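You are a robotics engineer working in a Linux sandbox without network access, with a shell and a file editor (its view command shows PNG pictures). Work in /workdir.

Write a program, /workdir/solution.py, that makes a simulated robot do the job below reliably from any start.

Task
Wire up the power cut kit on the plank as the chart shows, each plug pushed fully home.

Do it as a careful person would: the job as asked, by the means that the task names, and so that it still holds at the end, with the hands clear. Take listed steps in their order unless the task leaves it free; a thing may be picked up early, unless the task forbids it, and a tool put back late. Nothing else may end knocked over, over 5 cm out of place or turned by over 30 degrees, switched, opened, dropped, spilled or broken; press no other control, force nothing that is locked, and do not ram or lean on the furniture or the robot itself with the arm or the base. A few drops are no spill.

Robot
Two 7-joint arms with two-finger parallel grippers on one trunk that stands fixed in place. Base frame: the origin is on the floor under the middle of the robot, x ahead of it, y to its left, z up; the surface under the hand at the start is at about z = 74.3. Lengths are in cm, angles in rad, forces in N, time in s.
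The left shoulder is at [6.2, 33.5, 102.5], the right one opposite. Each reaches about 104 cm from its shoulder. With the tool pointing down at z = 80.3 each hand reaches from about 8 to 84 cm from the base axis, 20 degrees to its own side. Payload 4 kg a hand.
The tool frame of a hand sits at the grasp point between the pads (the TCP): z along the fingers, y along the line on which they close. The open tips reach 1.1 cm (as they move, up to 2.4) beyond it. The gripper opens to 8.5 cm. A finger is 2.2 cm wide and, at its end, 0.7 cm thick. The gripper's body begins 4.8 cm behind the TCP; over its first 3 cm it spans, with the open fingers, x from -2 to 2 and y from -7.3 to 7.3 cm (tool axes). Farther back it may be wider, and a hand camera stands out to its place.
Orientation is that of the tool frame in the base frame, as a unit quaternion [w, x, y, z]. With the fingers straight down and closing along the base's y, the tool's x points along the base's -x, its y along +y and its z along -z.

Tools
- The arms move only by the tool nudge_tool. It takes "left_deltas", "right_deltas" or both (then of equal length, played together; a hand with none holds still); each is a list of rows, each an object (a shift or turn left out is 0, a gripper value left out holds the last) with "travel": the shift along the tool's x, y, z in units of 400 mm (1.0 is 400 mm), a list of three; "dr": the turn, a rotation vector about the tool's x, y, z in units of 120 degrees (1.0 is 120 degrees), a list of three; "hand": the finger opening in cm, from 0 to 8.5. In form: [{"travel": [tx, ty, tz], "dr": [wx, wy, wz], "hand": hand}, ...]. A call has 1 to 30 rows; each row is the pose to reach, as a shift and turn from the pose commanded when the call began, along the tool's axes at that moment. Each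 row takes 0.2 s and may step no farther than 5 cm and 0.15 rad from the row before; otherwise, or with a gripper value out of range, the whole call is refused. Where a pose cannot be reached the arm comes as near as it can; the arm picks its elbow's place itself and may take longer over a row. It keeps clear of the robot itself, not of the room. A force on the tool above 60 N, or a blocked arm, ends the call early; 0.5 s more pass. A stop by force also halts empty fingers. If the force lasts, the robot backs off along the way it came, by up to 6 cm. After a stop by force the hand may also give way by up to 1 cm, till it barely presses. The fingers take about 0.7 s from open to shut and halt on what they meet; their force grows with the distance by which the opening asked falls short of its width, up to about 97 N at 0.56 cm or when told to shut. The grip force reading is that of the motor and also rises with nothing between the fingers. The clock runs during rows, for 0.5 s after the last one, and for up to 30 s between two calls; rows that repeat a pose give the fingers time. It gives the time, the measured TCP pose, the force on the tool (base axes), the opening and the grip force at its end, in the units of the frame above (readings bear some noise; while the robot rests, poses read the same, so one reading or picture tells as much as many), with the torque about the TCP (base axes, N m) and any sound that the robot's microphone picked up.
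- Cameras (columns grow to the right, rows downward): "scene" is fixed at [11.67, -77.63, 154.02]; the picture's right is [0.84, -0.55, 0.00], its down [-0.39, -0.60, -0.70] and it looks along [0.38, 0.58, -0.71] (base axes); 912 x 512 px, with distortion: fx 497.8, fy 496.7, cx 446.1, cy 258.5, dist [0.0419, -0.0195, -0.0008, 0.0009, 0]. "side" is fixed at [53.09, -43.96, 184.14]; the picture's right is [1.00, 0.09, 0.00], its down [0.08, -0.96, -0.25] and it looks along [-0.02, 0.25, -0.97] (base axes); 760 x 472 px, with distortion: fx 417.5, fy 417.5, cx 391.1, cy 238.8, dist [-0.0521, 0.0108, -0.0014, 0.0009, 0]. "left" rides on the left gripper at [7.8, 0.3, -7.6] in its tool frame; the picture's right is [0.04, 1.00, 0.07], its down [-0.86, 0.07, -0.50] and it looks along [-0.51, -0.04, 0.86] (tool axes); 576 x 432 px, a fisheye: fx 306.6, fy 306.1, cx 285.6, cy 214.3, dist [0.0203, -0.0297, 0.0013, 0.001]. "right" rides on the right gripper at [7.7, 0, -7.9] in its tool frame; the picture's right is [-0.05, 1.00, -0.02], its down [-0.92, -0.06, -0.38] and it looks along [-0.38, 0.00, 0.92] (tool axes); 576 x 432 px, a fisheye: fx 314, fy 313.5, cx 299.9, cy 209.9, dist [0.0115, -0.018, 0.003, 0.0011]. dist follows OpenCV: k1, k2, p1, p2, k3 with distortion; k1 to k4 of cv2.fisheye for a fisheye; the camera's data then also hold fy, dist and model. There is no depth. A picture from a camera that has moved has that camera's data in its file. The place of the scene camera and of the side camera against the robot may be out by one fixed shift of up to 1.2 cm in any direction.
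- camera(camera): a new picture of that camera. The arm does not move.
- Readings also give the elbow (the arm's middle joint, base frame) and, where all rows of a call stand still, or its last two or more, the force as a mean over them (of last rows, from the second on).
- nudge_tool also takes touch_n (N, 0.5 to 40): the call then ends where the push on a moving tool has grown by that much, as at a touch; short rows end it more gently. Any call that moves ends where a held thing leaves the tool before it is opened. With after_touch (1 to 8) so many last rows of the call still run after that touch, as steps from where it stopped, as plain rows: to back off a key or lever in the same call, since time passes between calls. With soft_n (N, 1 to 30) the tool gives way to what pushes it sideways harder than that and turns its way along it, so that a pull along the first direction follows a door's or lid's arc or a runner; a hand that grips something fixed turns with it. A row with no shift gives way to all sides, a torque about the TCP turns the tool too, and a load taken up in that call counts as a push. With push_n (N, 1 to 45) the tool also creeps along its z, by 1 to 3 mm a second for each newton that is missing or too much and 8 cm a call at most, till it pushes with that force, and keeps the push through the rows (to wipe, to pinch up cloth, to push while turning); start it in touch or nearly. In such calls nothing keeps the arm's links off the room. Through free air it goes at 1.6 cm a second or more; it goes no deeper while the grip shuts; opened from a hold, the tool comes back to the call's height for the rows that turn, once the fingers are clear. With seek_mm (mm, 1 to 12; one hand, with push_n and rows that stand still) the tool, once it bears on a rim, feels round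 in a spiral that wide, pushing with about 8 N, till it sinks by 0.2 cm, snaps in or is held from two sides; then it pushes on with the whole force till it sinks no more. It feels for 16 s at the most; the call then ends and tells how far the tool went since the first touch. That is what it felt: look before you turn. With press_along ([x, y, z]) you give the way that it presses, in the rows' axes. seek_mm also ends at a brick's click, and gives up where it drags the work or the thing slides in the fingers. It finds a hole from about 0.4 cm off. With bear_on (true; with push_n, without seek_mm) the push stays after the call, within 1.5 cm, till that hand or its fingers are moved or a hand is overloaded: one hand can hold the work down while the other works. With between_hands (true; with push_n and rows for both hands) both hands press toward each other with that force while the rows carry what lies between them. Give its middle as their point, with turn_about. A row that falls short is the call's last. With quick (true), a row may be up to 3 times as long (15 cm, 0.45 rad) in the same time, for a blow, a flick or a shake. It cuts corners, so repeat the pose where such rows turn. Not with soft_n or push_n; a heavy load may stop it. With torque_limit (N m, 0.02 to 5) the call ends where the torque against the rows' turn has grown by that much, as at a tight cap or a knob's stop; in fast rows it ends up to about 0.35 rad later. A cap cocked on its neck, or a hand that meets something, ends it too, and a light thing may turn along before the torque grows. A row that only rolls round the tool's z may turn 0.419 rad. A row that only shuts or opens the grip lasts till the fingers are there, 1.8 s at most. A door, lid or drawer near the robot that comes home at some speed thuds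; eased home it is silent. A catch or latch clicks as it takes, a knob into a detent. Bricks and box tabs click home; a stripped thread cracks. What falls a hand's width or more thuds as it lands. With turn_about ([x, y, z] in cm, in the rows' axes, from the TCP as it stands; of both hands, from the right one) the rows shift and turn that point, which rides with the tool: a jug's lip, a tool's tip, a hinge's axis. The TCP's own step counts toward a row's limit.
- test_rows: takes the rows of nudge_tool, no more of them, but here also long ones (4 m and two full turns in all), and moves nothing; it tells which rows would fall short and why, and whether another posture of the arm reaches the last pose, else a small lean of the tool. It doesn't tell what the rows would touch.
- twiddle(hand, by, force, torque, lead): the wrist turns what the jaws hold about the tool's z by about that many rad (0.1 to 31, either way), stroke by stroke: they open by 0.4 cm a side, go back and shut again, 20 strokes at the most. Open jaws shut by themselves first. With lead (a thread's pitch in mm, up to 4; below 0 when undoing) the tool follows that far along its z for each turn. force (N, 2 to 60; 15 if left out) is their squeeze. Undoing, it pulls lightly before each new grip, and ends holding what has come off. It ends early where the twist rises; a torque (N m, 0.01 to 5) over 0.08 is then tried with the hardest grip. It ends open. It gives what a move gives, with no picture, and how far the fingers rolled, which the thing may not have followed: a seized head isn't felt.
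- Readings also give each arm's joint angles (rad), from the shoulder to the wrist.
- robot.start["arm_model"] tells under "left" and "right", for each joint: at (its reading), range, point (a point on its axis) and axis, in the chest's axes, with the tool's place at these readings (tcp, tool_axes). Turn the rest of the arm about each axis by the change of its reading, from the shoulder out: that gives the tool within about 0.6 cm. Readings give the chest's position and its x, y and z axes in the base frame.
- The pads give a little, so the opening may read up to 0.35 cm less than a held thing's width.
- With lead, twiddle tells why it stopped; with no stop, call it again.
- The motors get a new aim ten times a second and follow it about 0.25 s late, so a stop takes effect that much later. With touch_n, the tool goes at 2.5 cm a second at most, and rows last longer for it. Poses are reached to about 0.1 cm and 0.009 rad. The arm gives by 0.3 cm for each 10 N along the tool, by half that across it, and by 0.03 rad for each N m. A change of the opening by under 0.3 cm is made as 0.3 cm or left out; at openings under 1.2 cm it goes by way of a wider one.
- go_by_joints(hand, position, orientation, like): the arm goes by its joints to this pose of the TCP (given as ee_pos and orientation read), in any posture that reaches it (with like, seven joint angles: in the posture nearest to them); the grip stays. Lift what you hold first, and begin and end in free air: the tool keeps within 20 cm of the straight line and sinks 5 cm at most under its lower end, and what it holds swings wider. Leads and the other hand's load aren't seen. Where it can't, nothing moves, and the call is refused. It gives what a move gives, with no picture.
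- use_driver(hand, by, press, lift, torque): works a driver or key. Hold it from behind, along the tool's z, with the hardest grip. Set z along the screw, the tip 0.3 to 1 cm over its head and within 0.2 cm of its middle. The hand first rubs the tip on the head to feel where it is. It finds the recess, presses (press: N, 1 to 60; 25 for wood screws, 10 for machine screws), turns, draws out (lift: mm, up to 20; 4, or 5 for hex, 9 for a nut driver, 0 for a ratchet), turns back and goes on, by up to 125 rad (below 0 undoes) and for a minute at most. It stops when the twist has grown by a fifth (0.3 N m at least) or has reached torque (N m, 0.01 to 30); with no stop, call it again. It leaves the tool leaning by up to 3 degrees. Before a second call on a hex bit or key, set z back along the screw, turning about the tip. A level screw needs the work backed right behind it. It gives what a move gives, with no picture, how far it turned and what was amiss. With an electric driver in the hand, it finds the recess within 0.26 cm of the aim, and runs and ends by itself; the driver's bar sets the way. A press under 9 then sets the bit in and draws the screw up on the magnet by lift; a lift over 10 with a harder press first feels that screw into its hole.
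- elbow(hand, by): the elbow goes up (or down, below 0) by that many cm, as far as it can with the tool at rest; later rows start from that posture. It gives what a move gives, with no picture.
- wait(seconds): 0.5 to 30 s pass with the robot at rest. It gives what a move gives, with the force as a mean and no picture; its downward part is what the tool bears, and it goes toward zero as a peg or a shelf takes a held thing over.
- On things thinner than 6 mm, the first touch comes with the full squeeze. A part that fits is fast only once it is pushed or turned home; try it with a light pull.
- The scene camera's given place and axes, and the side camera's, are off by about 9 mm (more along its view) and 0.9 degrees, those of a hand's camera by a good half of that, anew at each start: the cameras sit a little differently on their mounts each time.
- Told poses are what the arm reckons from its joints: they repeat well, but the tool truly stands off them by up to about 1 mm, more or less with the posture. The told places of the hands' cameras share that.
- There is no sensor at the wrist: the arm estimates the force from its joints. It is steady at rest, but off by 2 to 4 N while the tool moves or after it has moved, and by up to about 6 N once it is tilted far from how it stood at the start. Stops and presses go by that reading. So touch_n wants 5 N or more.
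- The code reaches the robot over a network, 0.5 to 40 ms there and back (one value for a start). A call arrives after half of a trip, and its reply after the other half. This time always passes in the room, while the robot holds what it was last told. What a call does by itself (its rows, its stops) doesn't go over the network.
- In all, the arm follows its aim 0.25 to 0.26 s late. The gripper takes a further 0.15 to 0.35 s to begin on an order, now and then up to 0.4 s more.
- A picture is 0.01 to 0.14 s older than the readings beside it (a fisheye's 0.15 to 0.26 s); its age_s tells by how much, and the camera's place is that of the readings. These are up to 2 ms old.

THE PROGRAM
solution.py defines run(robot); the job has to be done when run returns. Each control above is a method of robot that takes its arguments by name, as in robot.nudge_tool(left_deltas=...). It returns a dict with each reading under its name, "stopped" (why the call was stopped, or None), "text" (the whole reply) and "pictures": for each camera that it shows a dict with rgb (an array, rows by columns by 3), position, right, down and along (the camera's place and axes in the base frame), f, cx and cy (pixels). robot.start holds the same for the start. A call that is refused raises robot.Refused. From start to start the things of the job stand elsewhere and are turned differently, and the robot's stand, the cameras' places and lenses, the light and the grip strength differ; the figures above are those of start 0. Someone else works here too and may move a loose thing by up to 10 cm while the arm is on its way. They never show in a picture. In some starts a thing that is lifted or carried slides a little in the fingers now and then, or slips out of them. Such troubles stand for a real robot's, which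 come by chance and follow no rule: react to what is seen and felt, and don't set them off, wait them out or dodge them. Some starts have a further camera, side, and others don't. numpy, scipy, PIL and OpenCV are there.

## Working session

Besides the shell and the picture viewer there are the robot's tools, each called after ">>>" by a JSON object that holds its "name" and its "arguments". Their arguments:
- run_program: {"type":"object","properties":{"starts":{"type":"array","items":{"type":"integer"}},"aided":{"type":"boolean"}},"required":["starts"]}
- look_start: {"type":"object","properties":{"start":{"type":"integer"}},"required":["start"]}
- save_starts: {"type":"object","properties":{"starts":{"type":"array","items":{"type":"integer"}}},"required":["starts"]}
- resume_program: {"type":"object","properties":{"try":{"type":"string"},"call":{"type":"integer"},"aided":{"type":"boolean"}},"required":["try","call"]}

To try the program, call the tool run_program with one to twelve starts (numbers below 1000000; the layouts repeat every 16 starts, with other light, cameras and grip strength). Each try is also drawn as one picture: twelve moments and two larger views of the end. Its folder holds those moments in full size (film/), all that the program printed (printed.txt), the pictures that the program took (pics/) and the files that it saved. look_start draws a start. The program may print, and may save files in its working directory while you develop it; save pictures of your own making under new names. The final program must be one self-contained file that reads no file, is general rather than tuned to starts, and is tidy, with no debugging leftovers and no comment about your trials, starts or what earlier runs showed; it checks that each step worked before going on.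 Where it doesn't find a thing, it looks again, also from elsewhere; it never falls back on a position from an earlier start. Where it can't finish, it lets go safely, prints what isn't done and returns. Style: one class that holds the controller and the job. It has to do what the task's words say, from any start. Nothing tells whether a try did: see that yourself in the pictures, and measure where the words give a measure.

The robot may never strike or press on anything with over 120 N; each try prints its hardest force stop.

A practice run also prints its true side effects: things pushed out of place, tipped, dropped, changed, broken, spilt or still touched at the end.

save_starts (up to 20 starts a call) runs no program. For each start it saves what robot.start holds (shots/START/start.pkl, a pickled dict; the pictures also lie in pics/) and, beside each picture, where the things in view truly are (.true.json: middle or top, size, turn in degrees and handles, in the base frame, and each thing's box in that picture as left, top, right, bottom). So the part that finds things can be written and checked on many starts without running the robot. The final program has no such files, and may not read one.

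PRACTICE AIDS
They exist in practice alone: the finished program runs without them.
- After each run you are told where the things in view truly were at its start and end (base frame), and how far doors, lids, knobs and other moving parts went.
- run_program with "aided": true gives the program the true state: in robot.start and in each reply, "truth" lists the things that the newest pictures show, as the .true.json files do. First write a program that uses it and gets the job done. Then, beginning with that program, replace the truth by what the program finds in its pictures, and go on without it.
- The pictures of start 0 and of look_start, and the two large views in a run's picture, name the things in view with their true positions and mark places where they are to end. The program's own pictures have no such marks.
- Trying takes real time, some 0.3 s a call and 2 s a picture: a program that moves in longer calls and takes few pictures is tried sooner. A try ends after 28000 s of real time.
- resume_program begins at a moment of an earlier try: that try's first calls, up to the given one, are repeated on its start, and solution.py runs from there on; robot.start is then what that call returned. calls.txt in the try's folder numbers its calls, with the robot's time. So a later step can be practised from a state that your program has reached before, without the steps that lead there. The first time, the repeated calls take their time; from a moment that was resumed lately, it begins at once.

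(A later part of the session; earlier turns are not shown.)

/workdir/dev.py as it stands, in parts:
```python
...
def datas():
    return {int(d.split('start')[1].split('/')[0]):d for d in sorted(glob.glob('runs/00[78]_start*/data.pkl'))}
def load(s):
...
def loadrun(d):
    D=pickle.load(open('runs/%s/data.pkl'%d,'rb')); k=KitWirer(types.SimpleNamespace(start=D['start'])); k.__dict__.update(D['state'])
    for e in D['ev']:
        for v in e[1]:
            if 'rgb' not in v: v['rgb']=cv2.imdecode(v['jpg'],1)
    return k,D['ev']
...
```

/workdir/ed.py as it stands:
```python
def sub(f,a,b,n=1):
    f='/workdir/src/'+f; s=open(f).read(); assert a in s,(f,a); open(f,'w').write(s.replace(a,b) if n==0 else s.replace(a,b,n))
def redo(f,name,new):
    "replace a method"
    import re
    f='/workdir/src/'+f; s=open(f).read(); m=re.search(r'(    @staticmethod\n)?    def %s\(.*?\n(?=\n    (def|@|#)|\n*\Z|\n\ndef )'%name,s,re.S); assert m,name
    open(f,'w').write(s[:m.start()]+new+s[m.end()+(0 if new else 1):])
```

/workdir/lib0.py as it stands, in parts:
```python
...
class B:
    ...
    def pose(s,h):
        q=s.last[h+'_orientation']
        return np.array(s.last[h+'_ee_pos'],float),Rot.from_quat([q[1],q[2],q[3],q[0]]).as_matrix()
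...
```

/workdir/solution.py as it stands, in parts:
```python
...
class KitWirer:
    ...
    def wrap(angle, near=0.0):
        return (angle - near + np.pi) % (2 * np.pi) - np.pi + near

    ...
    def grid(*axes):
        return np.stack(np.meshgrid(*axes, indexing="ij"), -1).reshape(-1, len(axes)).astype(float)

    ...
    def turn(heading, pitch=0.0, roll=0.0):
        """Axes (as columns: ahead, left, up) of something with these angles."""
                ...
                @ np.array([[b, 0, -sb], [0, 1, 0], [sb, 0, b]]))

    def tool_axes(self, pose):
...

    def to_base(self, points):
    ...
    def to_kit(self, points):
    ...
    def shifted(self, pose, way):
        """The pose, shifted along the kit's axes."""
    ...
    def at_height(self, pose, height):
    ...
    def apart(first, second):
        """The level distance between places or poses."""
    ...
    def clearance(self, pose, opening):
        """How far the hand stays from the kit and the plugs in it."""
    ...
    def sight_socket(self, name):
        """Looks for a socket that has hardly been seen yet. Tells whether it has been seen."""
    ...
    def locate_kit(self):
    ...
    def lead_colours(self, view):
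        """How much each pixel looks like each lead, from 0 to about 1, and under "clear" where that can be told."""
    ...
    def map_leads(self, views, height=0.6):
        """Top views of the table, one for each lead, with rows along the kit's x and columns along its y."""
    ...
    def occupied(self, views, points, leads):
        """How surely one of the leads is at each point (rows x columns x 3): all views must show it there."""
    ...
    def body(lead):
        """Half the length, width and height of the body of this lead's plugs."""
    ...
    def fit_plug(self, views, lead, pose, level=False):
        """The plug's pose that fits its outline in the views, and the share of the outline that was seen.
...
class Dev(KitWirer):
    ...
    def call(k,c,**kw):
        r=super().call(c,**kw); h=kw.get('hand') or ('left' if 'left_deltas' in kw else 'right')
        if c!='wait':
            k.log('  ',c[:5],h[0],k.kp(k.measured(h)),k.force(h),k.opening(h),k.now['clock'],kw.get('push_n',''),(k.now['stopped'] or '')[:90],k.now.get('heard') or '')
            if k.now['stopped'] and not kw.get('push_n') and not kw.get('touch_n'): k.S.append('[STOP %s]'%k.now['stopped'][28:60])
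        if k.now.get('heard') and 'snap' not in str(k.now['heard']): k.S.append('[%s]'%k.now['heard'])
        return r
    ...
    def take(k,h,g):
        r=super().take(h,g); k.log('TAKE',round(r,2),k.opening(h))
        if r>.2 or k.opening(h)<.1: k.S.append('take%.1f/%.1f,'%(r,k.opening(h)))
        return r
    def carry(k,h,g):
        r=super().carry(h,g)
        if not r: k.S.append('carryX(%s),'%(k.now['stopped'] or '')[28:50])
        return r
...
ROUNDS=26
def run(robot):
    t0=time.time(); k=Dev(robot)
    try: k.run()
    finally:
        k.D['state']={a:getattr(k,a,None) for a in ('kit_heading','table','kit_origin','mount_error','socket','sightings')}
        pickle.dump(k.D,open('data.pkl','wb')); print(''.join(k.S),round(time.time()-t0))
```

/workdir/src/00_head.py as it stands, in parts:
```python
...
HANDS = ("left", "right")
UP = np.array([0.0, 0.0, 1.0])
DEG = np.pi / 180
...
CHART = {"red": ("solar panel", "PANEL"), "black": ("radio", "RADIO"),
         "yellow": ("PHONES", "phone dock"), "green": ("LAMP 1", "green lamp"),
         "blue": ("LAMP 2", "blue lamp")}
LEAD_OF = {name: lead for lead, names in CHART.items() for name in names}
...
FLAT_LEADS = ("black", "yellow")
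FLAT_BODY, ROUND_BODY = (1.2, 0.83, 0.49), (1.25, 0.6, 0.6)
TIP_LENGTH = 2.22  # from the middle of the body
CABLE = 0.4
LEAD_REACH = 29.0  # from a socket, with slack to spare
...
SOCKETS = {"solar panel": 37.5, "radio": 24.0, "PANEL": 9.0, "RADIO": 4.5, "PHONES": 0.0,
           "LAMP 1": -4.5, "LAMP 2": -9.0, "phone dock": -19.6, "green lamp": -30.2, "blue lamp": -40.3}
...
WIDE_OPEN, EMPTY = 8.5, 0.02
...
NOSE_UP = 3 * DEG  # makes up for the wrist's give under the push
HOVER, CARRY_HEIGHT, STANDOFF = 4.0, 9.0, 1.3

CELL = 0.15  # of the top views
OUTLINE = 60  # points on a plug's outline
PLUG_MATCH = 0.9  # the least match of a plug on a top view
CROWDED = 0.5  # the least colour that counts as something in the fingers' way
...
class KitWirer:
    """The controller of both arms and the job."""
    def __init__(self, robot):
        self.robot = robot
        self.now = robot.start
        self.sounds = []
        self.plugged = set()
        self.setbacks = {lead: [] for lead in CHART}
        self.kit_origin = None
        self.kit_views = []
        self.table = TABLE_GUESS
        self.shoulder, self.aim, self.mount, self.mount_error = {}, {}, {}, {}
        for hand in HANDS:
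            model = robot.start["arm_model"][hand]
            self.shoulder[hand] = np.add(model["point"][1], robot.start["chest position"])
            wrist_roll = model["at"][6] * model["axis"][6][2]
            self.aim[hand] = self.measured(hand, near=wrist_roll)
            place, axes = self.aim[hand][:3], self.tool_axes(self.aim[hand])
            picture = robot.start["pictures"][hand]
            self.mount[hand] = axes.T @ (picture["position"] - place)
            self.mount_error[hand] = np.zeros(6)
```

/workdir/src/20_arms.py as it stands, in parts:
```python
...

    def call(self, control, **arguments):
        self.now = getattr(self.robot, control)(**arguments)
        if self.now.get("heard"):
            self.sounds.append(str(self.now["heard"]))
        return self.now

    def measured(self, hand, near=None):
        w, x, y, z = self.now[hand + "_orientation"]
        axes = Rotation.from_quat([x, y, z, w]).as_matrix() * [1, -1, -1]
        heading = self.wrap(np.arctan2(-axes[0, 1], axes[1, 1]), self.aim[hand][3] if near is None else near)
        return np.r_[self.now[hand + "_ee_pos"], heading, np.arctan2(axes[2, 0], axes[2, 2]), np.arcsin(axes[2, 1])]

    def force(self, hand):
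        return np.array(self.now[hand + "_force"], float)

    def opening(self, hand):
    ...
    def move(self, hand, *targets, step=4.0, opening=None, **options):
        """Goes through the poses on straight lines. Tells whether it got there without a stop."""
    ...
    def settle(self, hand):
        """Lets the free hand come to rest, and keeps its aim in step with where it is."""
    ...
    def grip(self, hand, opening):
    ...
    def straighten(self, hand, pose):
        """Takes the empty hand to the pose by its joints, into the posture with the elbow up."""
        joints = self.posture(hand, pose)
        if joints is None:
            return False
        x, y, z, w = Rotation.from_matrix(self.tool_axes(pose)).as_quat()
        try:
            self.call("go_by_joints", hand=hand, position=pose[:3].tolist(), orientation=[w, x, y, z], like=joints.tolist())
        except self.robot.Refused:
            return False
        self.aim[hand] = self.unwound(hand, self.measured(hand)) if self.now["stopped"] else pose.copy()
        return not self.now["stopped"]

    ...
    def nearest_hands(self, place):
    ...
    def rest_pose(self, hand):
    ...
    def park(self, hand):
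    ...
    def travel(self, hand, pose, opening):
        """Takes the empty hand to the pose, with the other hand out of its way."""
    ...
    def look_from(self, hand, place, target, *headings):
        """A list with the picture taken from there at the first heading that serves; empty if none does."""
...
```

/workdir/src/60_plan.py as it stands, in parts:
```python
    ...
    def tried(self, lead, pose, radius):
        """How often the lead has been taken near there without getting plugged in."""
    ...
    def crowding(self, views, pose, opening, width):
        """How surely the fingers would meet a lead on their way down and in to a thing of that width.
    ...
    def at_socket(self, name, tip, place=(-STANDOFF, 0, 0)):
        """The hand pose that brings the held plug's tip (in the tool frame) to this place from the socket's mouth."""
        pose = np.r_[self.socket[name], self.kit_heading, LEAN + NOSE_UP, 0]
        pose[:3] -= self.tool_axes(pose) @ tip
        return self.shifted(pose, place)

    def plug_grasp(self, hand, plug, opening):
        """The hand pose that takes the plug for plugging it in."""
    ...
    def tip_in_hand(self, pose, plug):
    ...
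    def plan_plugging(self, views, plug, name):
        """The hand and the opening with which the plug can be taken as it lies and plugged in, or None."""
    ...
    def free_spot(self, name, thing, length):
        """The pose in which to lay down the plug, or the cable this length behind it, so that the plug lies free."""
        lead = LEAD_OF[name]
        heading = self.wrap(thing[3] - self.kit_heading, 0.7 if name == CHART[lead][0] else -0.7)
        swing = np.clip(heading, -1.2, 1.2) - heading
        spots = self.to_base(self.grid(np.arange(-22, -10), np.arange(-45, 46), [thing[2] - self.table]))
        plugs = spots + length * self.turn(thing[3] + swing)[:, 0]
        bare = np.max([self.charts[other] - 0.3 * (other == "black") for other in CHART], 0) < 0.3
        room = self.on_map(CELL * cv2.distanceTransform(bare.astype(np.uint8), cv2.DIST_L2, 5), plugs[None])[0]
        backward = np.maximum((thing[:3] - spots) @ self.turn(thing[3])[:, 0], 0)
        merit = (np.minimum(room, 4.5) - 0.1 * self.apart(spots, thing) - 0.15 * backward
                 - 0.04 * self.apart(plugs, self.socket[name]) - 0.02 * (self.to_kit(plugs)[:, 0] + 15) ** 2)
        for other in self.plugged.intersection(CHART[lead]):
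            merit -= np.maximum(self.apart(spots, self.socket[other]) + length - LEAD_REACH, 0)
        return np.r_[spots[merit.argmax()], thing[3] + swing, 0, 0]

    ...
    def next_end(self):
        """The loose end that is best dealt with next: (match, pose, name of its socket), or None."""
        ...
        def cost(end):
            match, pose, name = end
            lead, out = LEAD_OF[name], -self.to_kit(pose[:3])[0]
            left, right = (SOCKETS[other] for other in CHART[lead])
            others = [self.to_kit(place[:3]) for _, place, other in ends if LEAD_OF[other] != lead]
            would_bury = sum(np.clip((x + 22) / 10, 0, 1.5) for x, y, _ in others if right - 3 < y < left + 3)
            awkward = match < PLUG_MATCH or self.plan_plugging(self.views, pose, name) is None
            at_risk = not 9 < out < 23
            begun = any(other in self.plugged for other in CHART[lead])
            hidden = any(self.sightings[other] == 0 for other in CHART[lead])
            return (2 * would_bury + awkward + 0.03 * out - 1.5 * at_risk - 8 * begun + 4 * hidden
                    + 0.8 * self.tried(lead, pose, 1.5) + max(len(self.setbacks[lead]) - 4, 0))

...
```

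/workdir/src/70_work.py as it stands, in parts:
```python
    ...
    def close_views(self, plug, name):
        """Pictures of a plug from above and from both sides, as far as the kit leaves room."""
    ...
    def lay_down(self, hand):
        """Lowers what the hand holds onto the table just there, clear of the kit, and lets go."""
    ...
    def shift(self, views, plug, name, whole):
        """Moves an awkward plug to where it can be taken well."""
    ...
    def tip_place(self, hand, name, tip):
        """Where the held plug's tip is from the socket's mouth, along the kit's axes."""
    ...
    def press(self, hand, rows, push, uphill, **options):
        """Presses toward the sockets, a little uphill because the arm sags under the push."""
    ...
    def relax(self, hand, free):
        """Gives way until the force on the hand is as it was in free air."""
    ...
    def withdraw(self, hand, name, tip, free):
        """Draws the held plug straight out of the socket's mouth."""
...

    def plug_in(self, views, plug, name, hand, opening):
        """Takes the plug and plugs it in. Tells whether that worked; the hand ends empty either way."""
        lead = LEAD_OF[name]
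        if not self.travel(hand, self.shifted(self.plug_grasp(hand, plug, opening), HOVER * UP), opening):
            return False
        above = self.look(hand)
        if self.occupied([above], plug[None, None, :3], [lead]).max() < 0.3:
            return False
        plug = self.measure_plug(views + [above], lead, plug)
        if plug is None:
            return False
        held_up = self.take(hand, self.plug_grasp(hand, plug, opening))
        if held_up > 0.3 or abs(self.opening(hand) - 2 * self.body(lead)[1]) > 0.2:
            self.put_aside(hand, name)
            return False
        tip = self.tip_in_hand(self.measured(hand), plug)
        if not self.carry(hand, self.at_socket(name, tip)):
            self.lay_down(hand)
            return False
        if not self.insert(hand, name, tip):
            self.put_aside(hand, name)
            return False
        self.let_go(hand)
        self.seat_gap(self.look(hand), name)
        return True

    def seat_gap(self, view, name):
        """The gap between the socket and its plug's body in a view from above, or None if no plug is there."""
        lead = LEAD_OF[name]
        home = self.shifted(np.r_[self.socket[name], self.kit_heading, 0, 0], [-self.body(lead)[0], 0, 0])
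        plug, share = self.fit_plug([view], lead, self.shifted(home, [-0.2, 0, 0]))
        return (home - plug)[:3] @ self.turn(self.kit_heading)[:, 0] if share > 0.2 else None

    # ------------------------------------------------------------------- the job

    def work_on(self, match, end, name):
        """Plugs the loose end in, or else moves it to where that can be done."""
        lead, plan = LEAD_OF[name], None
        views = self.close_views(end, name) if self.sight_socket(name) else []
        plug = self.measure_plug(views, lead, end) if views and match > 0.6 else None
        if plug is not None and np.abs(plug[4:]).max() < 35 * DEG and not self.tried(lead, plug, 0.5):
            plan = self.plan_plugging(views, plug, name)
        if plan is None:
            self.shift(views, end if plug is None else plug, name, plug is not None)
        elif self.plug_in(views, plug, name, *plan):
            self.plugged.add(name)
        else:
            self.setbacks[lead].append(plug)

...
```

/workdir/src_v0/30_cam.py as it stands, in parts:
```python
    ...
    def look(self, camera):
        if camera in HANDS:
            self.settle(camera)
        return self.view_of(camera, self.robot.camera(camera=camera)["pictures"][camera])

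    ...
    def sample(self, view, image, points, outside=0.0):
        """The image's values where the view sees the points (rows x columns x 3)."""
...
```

View /workdir/v/a.png

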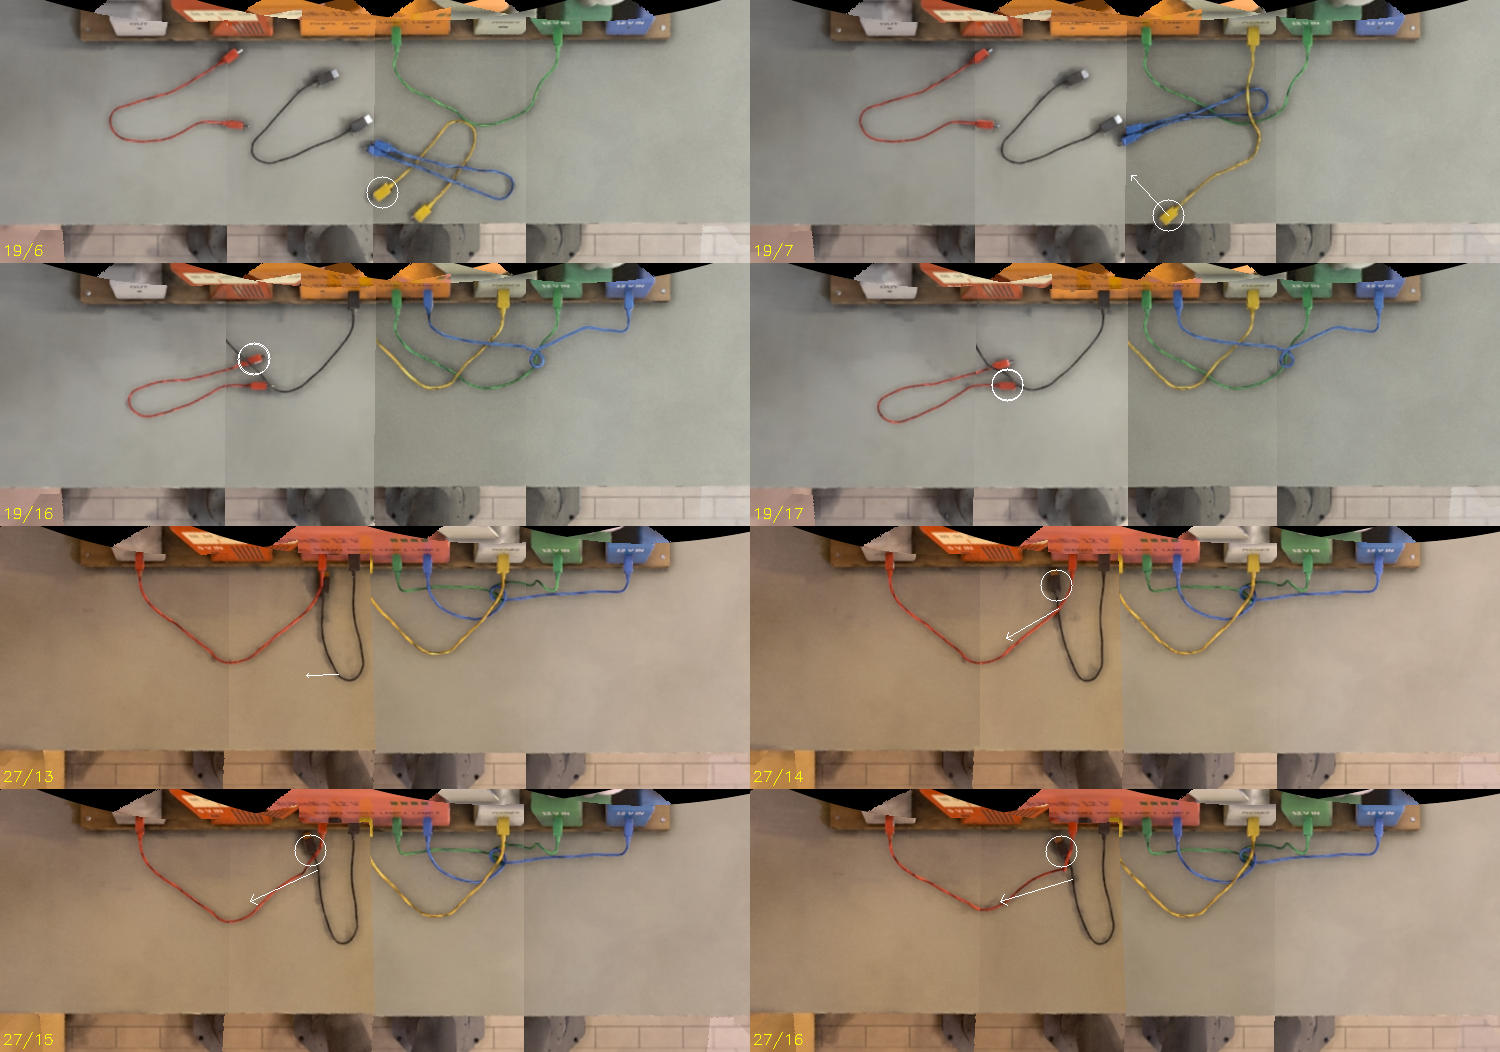

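```bash
cd /workdir && rm -rf src_v1 && cp -r src src_v1 && cat > e.py <<'E'
from ed import *
sub('00_head.py','self.sounds = []','self.sounds = ""')
sub('00_head.py','''        self.plugged = set()
''','''        self.plugged = {}  # for each socket with a plug in it, the gap at which it was last seen
''')
sub('00_head.py','''HOVER, CARRY_HEIGHT, STANDOFF = 4.0, 9.0, 1.3
''','''HOVER, CARRY_HEIGHT, STANDOFF = 4.0, 9.0, 1.3
PUSHES = (18, 27, 36, 44)
SEAT_GAP = 0.4  # the most that a plug seems to stand out when it is home
''')
redo('20_arms.py','call','''    def call(self, control, **arguments):
        """Uses a control of the robot and notes its readings. A refused call counts as one that was stopped."""
        try:
            reply = getattr(self.robot, control)(**arguments)
        except self.robot.Refused as refusal:
            reply = {"stopped": f"refused: {refusal}"}
        self.now = {**self.now, **reply}
        self.sounds += str(reply.get("heard") or "")
        return reply

    def heard(self, sound):
        """Whether the microphone has picked up the sound since the last time of asking."""
        found, self.sounds = sound in self.sounds, self.sounds.replace(sound, "")
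        return found
''')
sub('20_arms.py','''        try:
            self.call("go_by_joints", hand=hand, position=pose[:3].tolist(), orientation=[w, x, y, z], like=joints.tolist())
        except self.robot.Refused:
            return False
''','''        self.call("go_by_joints", hand=hand, position=pose[:3].tolist(), orientation=[w, x, y, z], like=joints.tolist())
''')
sub('30_cam.py','self.robot.camera(camera=camera)["pictures"]','self.call("camera", camera=camera)["pictures"]')
redo('60_plan.py','survey','''    def survey(self, distance, stations):
        """Maps the leads on the table anew, from this far before the kit and these places to either side."""
        self.views = []
        for hand in sorted(HANDS, key=lambda hand: -self.apart(self.aim[hand], self.rest_pose(hand))):
            for along in np.array(stations) * (1 if hand == "left" else -1):
                self.views += self.look_from(hand, (-distance, along, 36), (-14, along, 0), 0, 0.8, -0.8)
        self.charts = self.map_leads(self.views)
''')
sub('60_plan.py','self.plugged.intersection(CHART[lead])','self.plugged.keys() & CHART[lead]')
redo('70_work.py','heard','')
redo('70_work.py','let_go','''    def drawn_back(self, pose):
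        """The pose, drawn up and back along the fingers until they are clear of a plug."""
        return pose + np.r_[UP - 4 * self.tool_axes(pose)[:, 2], 0, 0, 0]

    def let_go(self, hand):
        self.grip(hand, min(max(self.opening(hand), 0.6) + 1.0, WIDE_OPEN))
        self.settle(hand)
        self.move(hand, self.drawn_back(self.aim[hand]), step=1.5)
''')
redo('70_work.py','rock','''    def rock(self, hand, name, tip, push):
        """Presses the plug in while rocking it about its tip, so that it does not wedge."""
        square = self.at_socket(name, tip, self.tip_place(hand, name, tip))
        if np.abs(square - self.aim[hand])[3:].max() > DEG:
            self.move(hand, square)
        to_tool, degrees = self.tool_axes(self.aim[hand]).T @ self.turn(self.kit_heading), min(push / 5.4, 7)
        rows = [{"dr": (to_tool @ [0, -np.sin(phase), 0.5 * np.sin(phase / 2)] * degrees / 120).tolist()}
                for phase in np.arange(1, 17) * np.pi / 4]
        self.press(hand, rows, push, 0.35, turn_about=tip.tolist())
''')
redo('70_work.py','insert','''    def entered(self, hand, name, tip):
        """Whether the plug is still held, with its tip inside the socket."""
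        mouth = 0.05 if LEAD_OF[name] in FLAT_LEADS else 0.2
        return self.opening(hand) > 0.9 and self.tip_place(hand, name, tip)[0] > mouth

    def push_home(self, hand, name, tip, free):
        """Pushes ever harder until the plug snaps in, then once more so that it bottoms. Tells whether it did."""
        for push in PUSHES:
            self.rock(hand, name, tip, push)
            self.relax(hand, free)
            if self.heard("snap"):
                self.rock(hand, name, tip, max(push, PUSHES[1]))
                self.relax(hand, free)
                return True
            if not self.entered(hand, name, tip):
                break
        return False

    def insert(self, hand, name, tip):
        """Finds the socket with the plug that is held before it and pushes it home. Tells whether it snapped in."""
        for rise, seek in ((0, False), (0, True), (0.5, True), (-0.5, True)):
            self.settle(hand)
            free = self.force(hand)
            self.heard("snap")
            self.move(hand, *(self.at_socket(name, tip, (x, 0, rise)) for x in (-0.7, -0.2)), step=0.4, touch_n=8)
            if seek:
                self.press(hand, [{}] * 3, 10, 0.2, seek_mm=8)
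                self.relax(hand, free)
            if self.push_home(hand, name, tip, free):
                return True
            jammed = self.entered(hand, name, tip)
            self.withdraw(hand, name, tip, free)
            if jammed or self.opening(hand) < 0.9:
                break
        return False

    def holds_plug(self, hand, lead):
        """Whether the opening is that of the plug's body alone: across its sides or, if square, its corners."""
        _, width, height = 2 * self.body(lead)
        return abs(self.opening(hand) - width) < 0.2 or abs(self.opening(hand) - np.hypot(width, height)) < 0.12
''')
redo('70_work.py','plug_in','''    def plug_in(self, views, plug, name, hand, opening):
        """Takes the plug, plugs it in and looks whether it sits. The hand ends empty whatever happens."""
        lead = LEAD_OF[name]
        if not self.travel(hand, self.shifted(self.plug_grasp(hand, plug, opening), HOVER * UP), opening):
            return
        above = self.look(hand)
        still_there = self.occupied([above], plug[None, None, :3], [lead]).max() > 0.3
        plug = self.measure_plug(views + [above], lead, plug) if still_there else None
        if plug is None or abs(self.wrap(plug[3] - self.aim[hand][3])) > 30 * DEG:
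            return
        held_up = self.take(hand, self.plug_grasp(hand, plug, opening))
        if held_up > 0.3 or not self.holds_plug(hand, lead):
            self.put_aside(hand, name)
            return
        tip = self.tip_in_hand(self.measured(hand), plug)
        if not self.carry(hand, self.at_socket(name, tip)):
            self.lay_down(hand)
            return
        if self.insert(hand, name, tip):
            self.let_go(hand)
            self.plugged[name] = 0.0
        else:
            self.put_aside(hand, name)
        self.inspect(name)

    def in_socket(self, name, gap):
        """The pose of a plug whose body stands this far out of the socket."""
        return self.shifted(np.r_[self.socket[name], self.kit_heading, 0, 0], [-gap - SEATED, 0, 0])

    def press_again(self, name, gap):
        """Takes hold of a plug that stands out of its socket and pushes it home."""
        hand, plug = self.nearest_hands(self.socket[name])[0], self.in_socket(name, gap)
        grasp = self.plug_grasp(hand, plug, 2.8)
        if self.travel(hand, self.drawn_back(grasp), 2.8):
            if self.move(hand, grasp, step=0.8, touch_n=8):
                self.settle(hand)
                free = self.force(hand)
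                self.grip(hand, 0)
                if self.holds_plug(hand, LEAD_OF[name]):
                    self.push_home(hand, name, self.tip_in_hand(grasp, plug), free)
            self.let_go(hand)
''')
redo('70_work.py','seat_gap','''    def seat_gap(self, name):
        """Looks from two sides how far the plug's body stands out of the socket. None if there is no plug in it."""
        lead, hand = LEAD_OF[name], self.nearest_hands(self.socket[name])[0]
        _, y, z = self.to_kit(self.socket[name])
        views = [view for aside in (5, -5) for view in self.look_from(hand, (-2, y + aside, 23), (-2, y, z), 0)]
        if len(views) < 2:
            return self.plugged.get(name)
        patch = self.to_base(self.grid([-2.3, -2.1], y + np.linspace(-0.35, 0.35, 5), [z]))
        colours = [self.sample(view, self.lead_colours(view)[lead], patch[None]) for view in views]
        self.evidence = np.min(colours, 0).mean()
        if self.evidence < (0.15 if name in self.plugged else 0.5):
            return None
        plug, _ = self.fit_plug(views, lead, self.in_socket(name, 0.25), level=True)
        return (self.in_socket(name, 0) - plug)[:3] @ self.turn(self.kit_heading)[:, 0]

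    def inspect(self, name):
        """Notes whether the socket holds its plug, after pressing a doubtful one again."""
        gap = self.seat_gap(name)
        if gap is not None and (gap > SEAT_GAP or name not in self.plugged):
            self.press_again(name, gap)
            gap = self.seat_gap(name)
        self.plugged[name] = gap
        if gap is None:
            del self.plugged[name]
''')
s=open('src/70_work.py').read()
s=s[:s.index('    def work_on')]+'''    def find_end(self):
        """The loose end to deal with next, or None. Unless it shows clearly, it is looked for again from elsewhere."""
        for distance, stations in ((12, (12, 36)), (8, (3, 24, 45))):
            self.survey(distance, stations)
            end = self.next_end()
            if end is not None and end[0] >= PLUG_MATCH:
                break
        return end

    def work_on(self, match, end, name):
        """Plugs the loose end in, or else moves it to where that can be done."""
        lead, plan = LEAD_OF[name], None
        views = self.close_views(end, name) if self.sight_socket(name) else []
        plug = self.measure_plug(views, lead, end) if views and match > 0.6 else None
        if plug is not None and abs(plug[4]) < 35 * DEG and plug[5] < 60 * DEG and not self.tried(lead, plug, 0.5):
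            plan = self.plan_plugging(views, plug, name)
        if plan is None:
            self.shift(views, end if plug is None else plug, name, plug is not None)
            return
        self.plug_in(views, plug, name, *plan)
        if name not in self.plugged:
            self.setbacks[lead].append(plug)

    def wire_up(self):
        """Plugs in one end after the other. All sockets are inspected at the end, and after a plug has popped out."""
        for _ in range(ROUNDS):
            end = self.find_end()
            if end is not None:
                self.work_on(*end)
            if self.heard("pop") or len(self.plugged) == len(SOCKETS):
                for name in [name for name in SOCKETS if name in self.plugged]:
                    self.inspect(name)
            if len(self.plugged) == len(SOCKETS):
                break

    def run(self):
        if self.locate_kit():
            self.wire_up()
        else:
            print("The kit and its sockets were not found.")
        for hand in HANDS:
            self.park(hand)
        for name in SOCKETS:
            if self.plugged.get(name, np.inf) > SEAT_GAP:
                print(f"Not done: the {LEAD_OF[name]} lead is not home in the socket {name}.")
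'''
open('src/70_work.py','w').write(s)
sub('00_head.py','TIP_LENGTH = 2.22  # from the middle of the body\n','TIP_LENGTH, SEATED = 2.22, 1.27  # from the middle of the body to the tip, and to the socket\'s mouth when home\n')
open('src/final.py','w').write('\n\ndef run(robot):\n    KitWirer(robot).run()\n')
E
python3 e.py
cat > src/devrun.py <<'E'

import pickle, time
np.set_printoptions(precision=2,suppress=True,linewidth=200)
SABOTAGE=True
class Dev(KitWirer):
    def __init__(k,robot):
        k.LOG=open('log.txt','w'); k.D={'start':{a:b for a,b in robot.start.items()},'ev':[]}; k.S=[]; k.T=[]; k.name=None; k.nok=0
        super().__init__(robot)
    def log(k,*a): print(*a,file=k.LOG,flush=True)
    def kp(k,p): return np.r_[k.to_kit(p[:3]),(p[3]-k.kit_heading)/DEG,p[4:]/DEG] if k.kit_origin is not None else p
    def call(k,c,**kw):
        r=super().call(c,**kw); h=kw.get('hand') or ('left' if 'left_deltas' in kw else 'right'); st=r.get('stopped') or ''; hd=r.get('heard') or ''
        if c=='camera': k.T=[t for t in r.get('truth',[]) if t['name'].endswith('plug')]
        if c not in('wait','camera') or hd:
            k.log('  ',c[:5],h[0],k.kp(k.measured(h)),k.force(h),k.opening(h),k.now['clock'],kw.get('push_n',''),st[:90],hd)
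            if st and (st[:3]=='ref' or not kw.get('push_n') and not kw.get('touch_n')): k.S.append('[STOP %s]'%st[8:70])
        if hd and hd!='snap': k.S.append('[%s]'%hd)
        return r
    def look(k,c):
        v=super().look(c); v['truth']=k.T; v['jpg']=cv2.imencode('.png',v['rgb'])[1]; k.V=getattr(k,'V',[])[-1:]+[v]; return v
    def ev(k,kind,views,*a): k.D['ev'].append((kind,[{x:y for x,y in v.items() if x not in('rgb','leads')} for v in views],*a))
    def survey(k,*a):
        super().survey(*a); k.ev('survey',k.views,dict(k.plugged))
        if a[0]!=12: k.S.append(' again')
    def work_on(k,m,e,n):
        k.name=n; k.log('=====',len([1 for x in k.D['ev'] if x[0]=='survey'])-1,n,round(m,2),k.kp(e)); k.S.append(' '+n.replace(' ','')[:5]+':'); super().work_on(m,e,n)
    def measure_plug(k,V,lead,g):
        p=super().measure_plug(V,lead,g); t=k.near(g,lead); k.ev('close',V,lead,g,p)
        k.log('FIT',len(V),None if p is None else k.kp(p),'true',None if t is None else k.kp(t))
        if p is None: k.S.append('nofit,')
        return p
    def plan_shift(k,V,p,n,w):
        r=super().plan_shift(V,p,n,w); k.ev('shift',V,n,p,w,r); k.log('SHIFT',r and (r[0],k.kp(r[1]),r[2],k.kp(r[3]))); k.S.append('(%s)'%k.why(V,p,n,w) if r else 'noplan,'); return r
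    def why(k,V,p,n,whole):
        w=k.width(LEAD_OF[n],p); g=k.plug_grasp('left',p,w)
        return '-' if not whole else 'edge' if p[5]>1 else 'tilt' if abs(p[4])>35*DEG else 'kit' if k.clearance(g,w+1)<.3 else 'crowd' if k.crowding(V,g,w+.5,w)>=CROWDED else 'reach' if not k.plan_plugging(V,p,n) else 'tried'
    def take(k,h,g):
        r=super().take(h,g); k.log('TAKE',round(r,2),k.opening(h))
        if r>.2 or k.opening(h)<.1: k.S.append('take%.1f/%.1f,'%(r,k.opening(h)))
        return r
    def put_aside(k,h,n):
        k.S.append('aside%.2f,'%k.opening(h)); super().put_aside(h,n)
    def carry(k,h,g):
        r=super().carry(h,g)
        if not r: k.S.append('carryX(%s),'%(k.now['stopped'] or '')[30:44])
        return r
    def rock(k,h,n,tip,push):
        super().rock(h,n,tip,push); k.log('ROCK',push,k.tip_place(h,n,tip)); k.S.append('%d'%PUSHES.index(push))
    def insert(k,h,n,tip):
        if 'truth' in k.robot.start:
            v=k.look(h); t=k.near(k.aim[h],LEAD_OF[n]); k.ev('held',[v],n,tip)
            if t is not None: k.log('HELD',n,'tip err',(t[:3]+TIP_LENGTH*k.turn(k.kit_heading,t[4])[:,0]-k.socket[n])@k.turn(k.kit_heading)-k.tip_place(h,n,tip),k.kp(t)[3:5])
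        k.nok+=1
        if SABOTAGE and k.nok==1:
            k.S.append('<over edge>'); p=k.at_height(k.aim[h],9); p[4]=0; p=k.shifted(p,[-8,0,0]); q=k.shifted(p,[-40-k.to_kit(p[:3])[0],0,0]); k.move(h,p,q,k.at_height(q,4),step=2.5,touch_n=12); k.grip(h,5); k.move(h,k.at_height(q,16)); k.grip(h,0); return False
        if SABOTAGE and k.nok==6:
            k.S.append('<drop>'); k.grip(h,4); k.settle(h); k.grip(h,0); return False
        r=super().insert(h,n,tip); k.S.append('' if r else 'FAIL,')
        if SABOTAGE and r and k.nok in(3,4,8):
            k.S.append('<half>'); d=k.tip_place(h,n,tip)[0]
            for i in range(20):
                k.move(h,k.shifted(k.aim[h],[-.12,0,-.025]))
                if k.tip_place(h,n,tip)[0]<d-.45: break
            k.aim[h]=k.measured(h); k.relax(h,np.zeros(3))
        return r
    def near(k,p,lead):
        T=[t for t in k.T if t['name'].startswith(lead)]
        if not T: return None
        t=min(T,key=lambda t:np.linalg.norm(np.array(t['centre'])-p[:3])); return np.r_[t['centre'],(t['yaw']+90)*DEG,(t['tilt']-90)*DEG,0]
    def press_again(k,n,g):
        k.S.append('AGAIN%.2f,'%g); super().press_again(n,g)
    def seat_gap(k,n):
        k.evidence=-1; g=super().seat_gap(n); t=k.near(k.socket[n],LEAD_OF[n]); k.ev('seat',k.V,n,g)
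        if g is None and n in k.plugged: k.S.append('GONE,')
        k.log('SEAT',n,'ev %.2f'%k.evidence,g and round(g,2),None if t is None else (t[:3]-k.socket[n])@k.turn(k.kit_heading)); return g
    def wire_up(k):
        if SABOTAGE:
            for n in SOCKETS: k.seat_gap(n)
        super().wire_up()
ROUNDS=32
def run(robot):
    t0=time.time(); k=Dev(robot)
    try: k.run()
    finally:
        k.D['state']={a:getattr(k,a,None) for a in ('kit_heading','table','kit_origin','mount_error','socket','sightings')}
        pickle.dump(k.D,open('data.pkl','wb')); print(''.join(k.S),round(time.time()-t0))
E
cat src/[0-9]*.py src/devrun.py > solution.py; python3 -c "import solution"; python3 -m pyflakes solution.py 2>&1 | head; df -h /workdir | tail -1; du -sh runs
python3 - <<'E'
from dev import *
k,ev=loadrun('014_start14')
for e in [e for e in ev if e[0]=='close'][14:22]:
    p=k.measure_plug(e[1],e[2],e[3]); print(e[2],None if p is None else (kp(k,p),k.width(e[2],p)),kp(k,near(e[1][-1],e[3],e[2])))
E
```

```text
python3.13: No module named pyflakes
/dev/vda        252G  5.3G   76G   7% /
3.6G	runs
red (array([ -12.86,    8.42,    1.36, -143.84,  -24.26,   45.  ]), np.float64(1.697056274847714)) [-12.92   8.48   1.38 241.26 -25.     0.  ]
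red (array([ -12.86,    8.42,    1.37, -144.05,  -24.89,    0.  ]), np.float64(1.2)) [-12.92   8.48   1.38 241.26 -25.     0.  ]
red (array([-8.6 , 33.96,  0.88, -0.29,  0.11, 45.  ]), np.float64(1.697056274847714)) [-8.64 33.96  0.88 -0.74  0.    0.  ]
red (array([-8.61, 33.95,  0.87, -0.49, -0.33, 45.  ]), np.float64(1.697056274847714)) [-8.64 33.96  0.88 -0.74  0.    0.  ]
red (array([ -9.85,  24.95,   0.85, -11.53,  -1.72,  45.  ]), np.float64(1.697056274847714)) [ -9.92  24.99   0.88 -10.74   0.     0.  ]
red (array([ -9.86,  24.97,   0.86, -11.27,  -2.02,  45.  ]), np.float64(1.697056274847714)) [ -9.92  24.99   0.88 -10.74   0.     0.  ]
red (array([-10.67,  31.89,   0.85,  -4.9 ,  -0.66,  45.  ]), np.float64(1.697056274847714)) [-10.71  31.92   0.88  -5.74   0.     0.  ]
red (array([-10.68,  31.9 ,   0.85,  -5.16,  -1.23,  45.  ]), np.float64(1.697056274847714)) [-10.71  31.92   0.88  -5.74   0.     0.  ]
```

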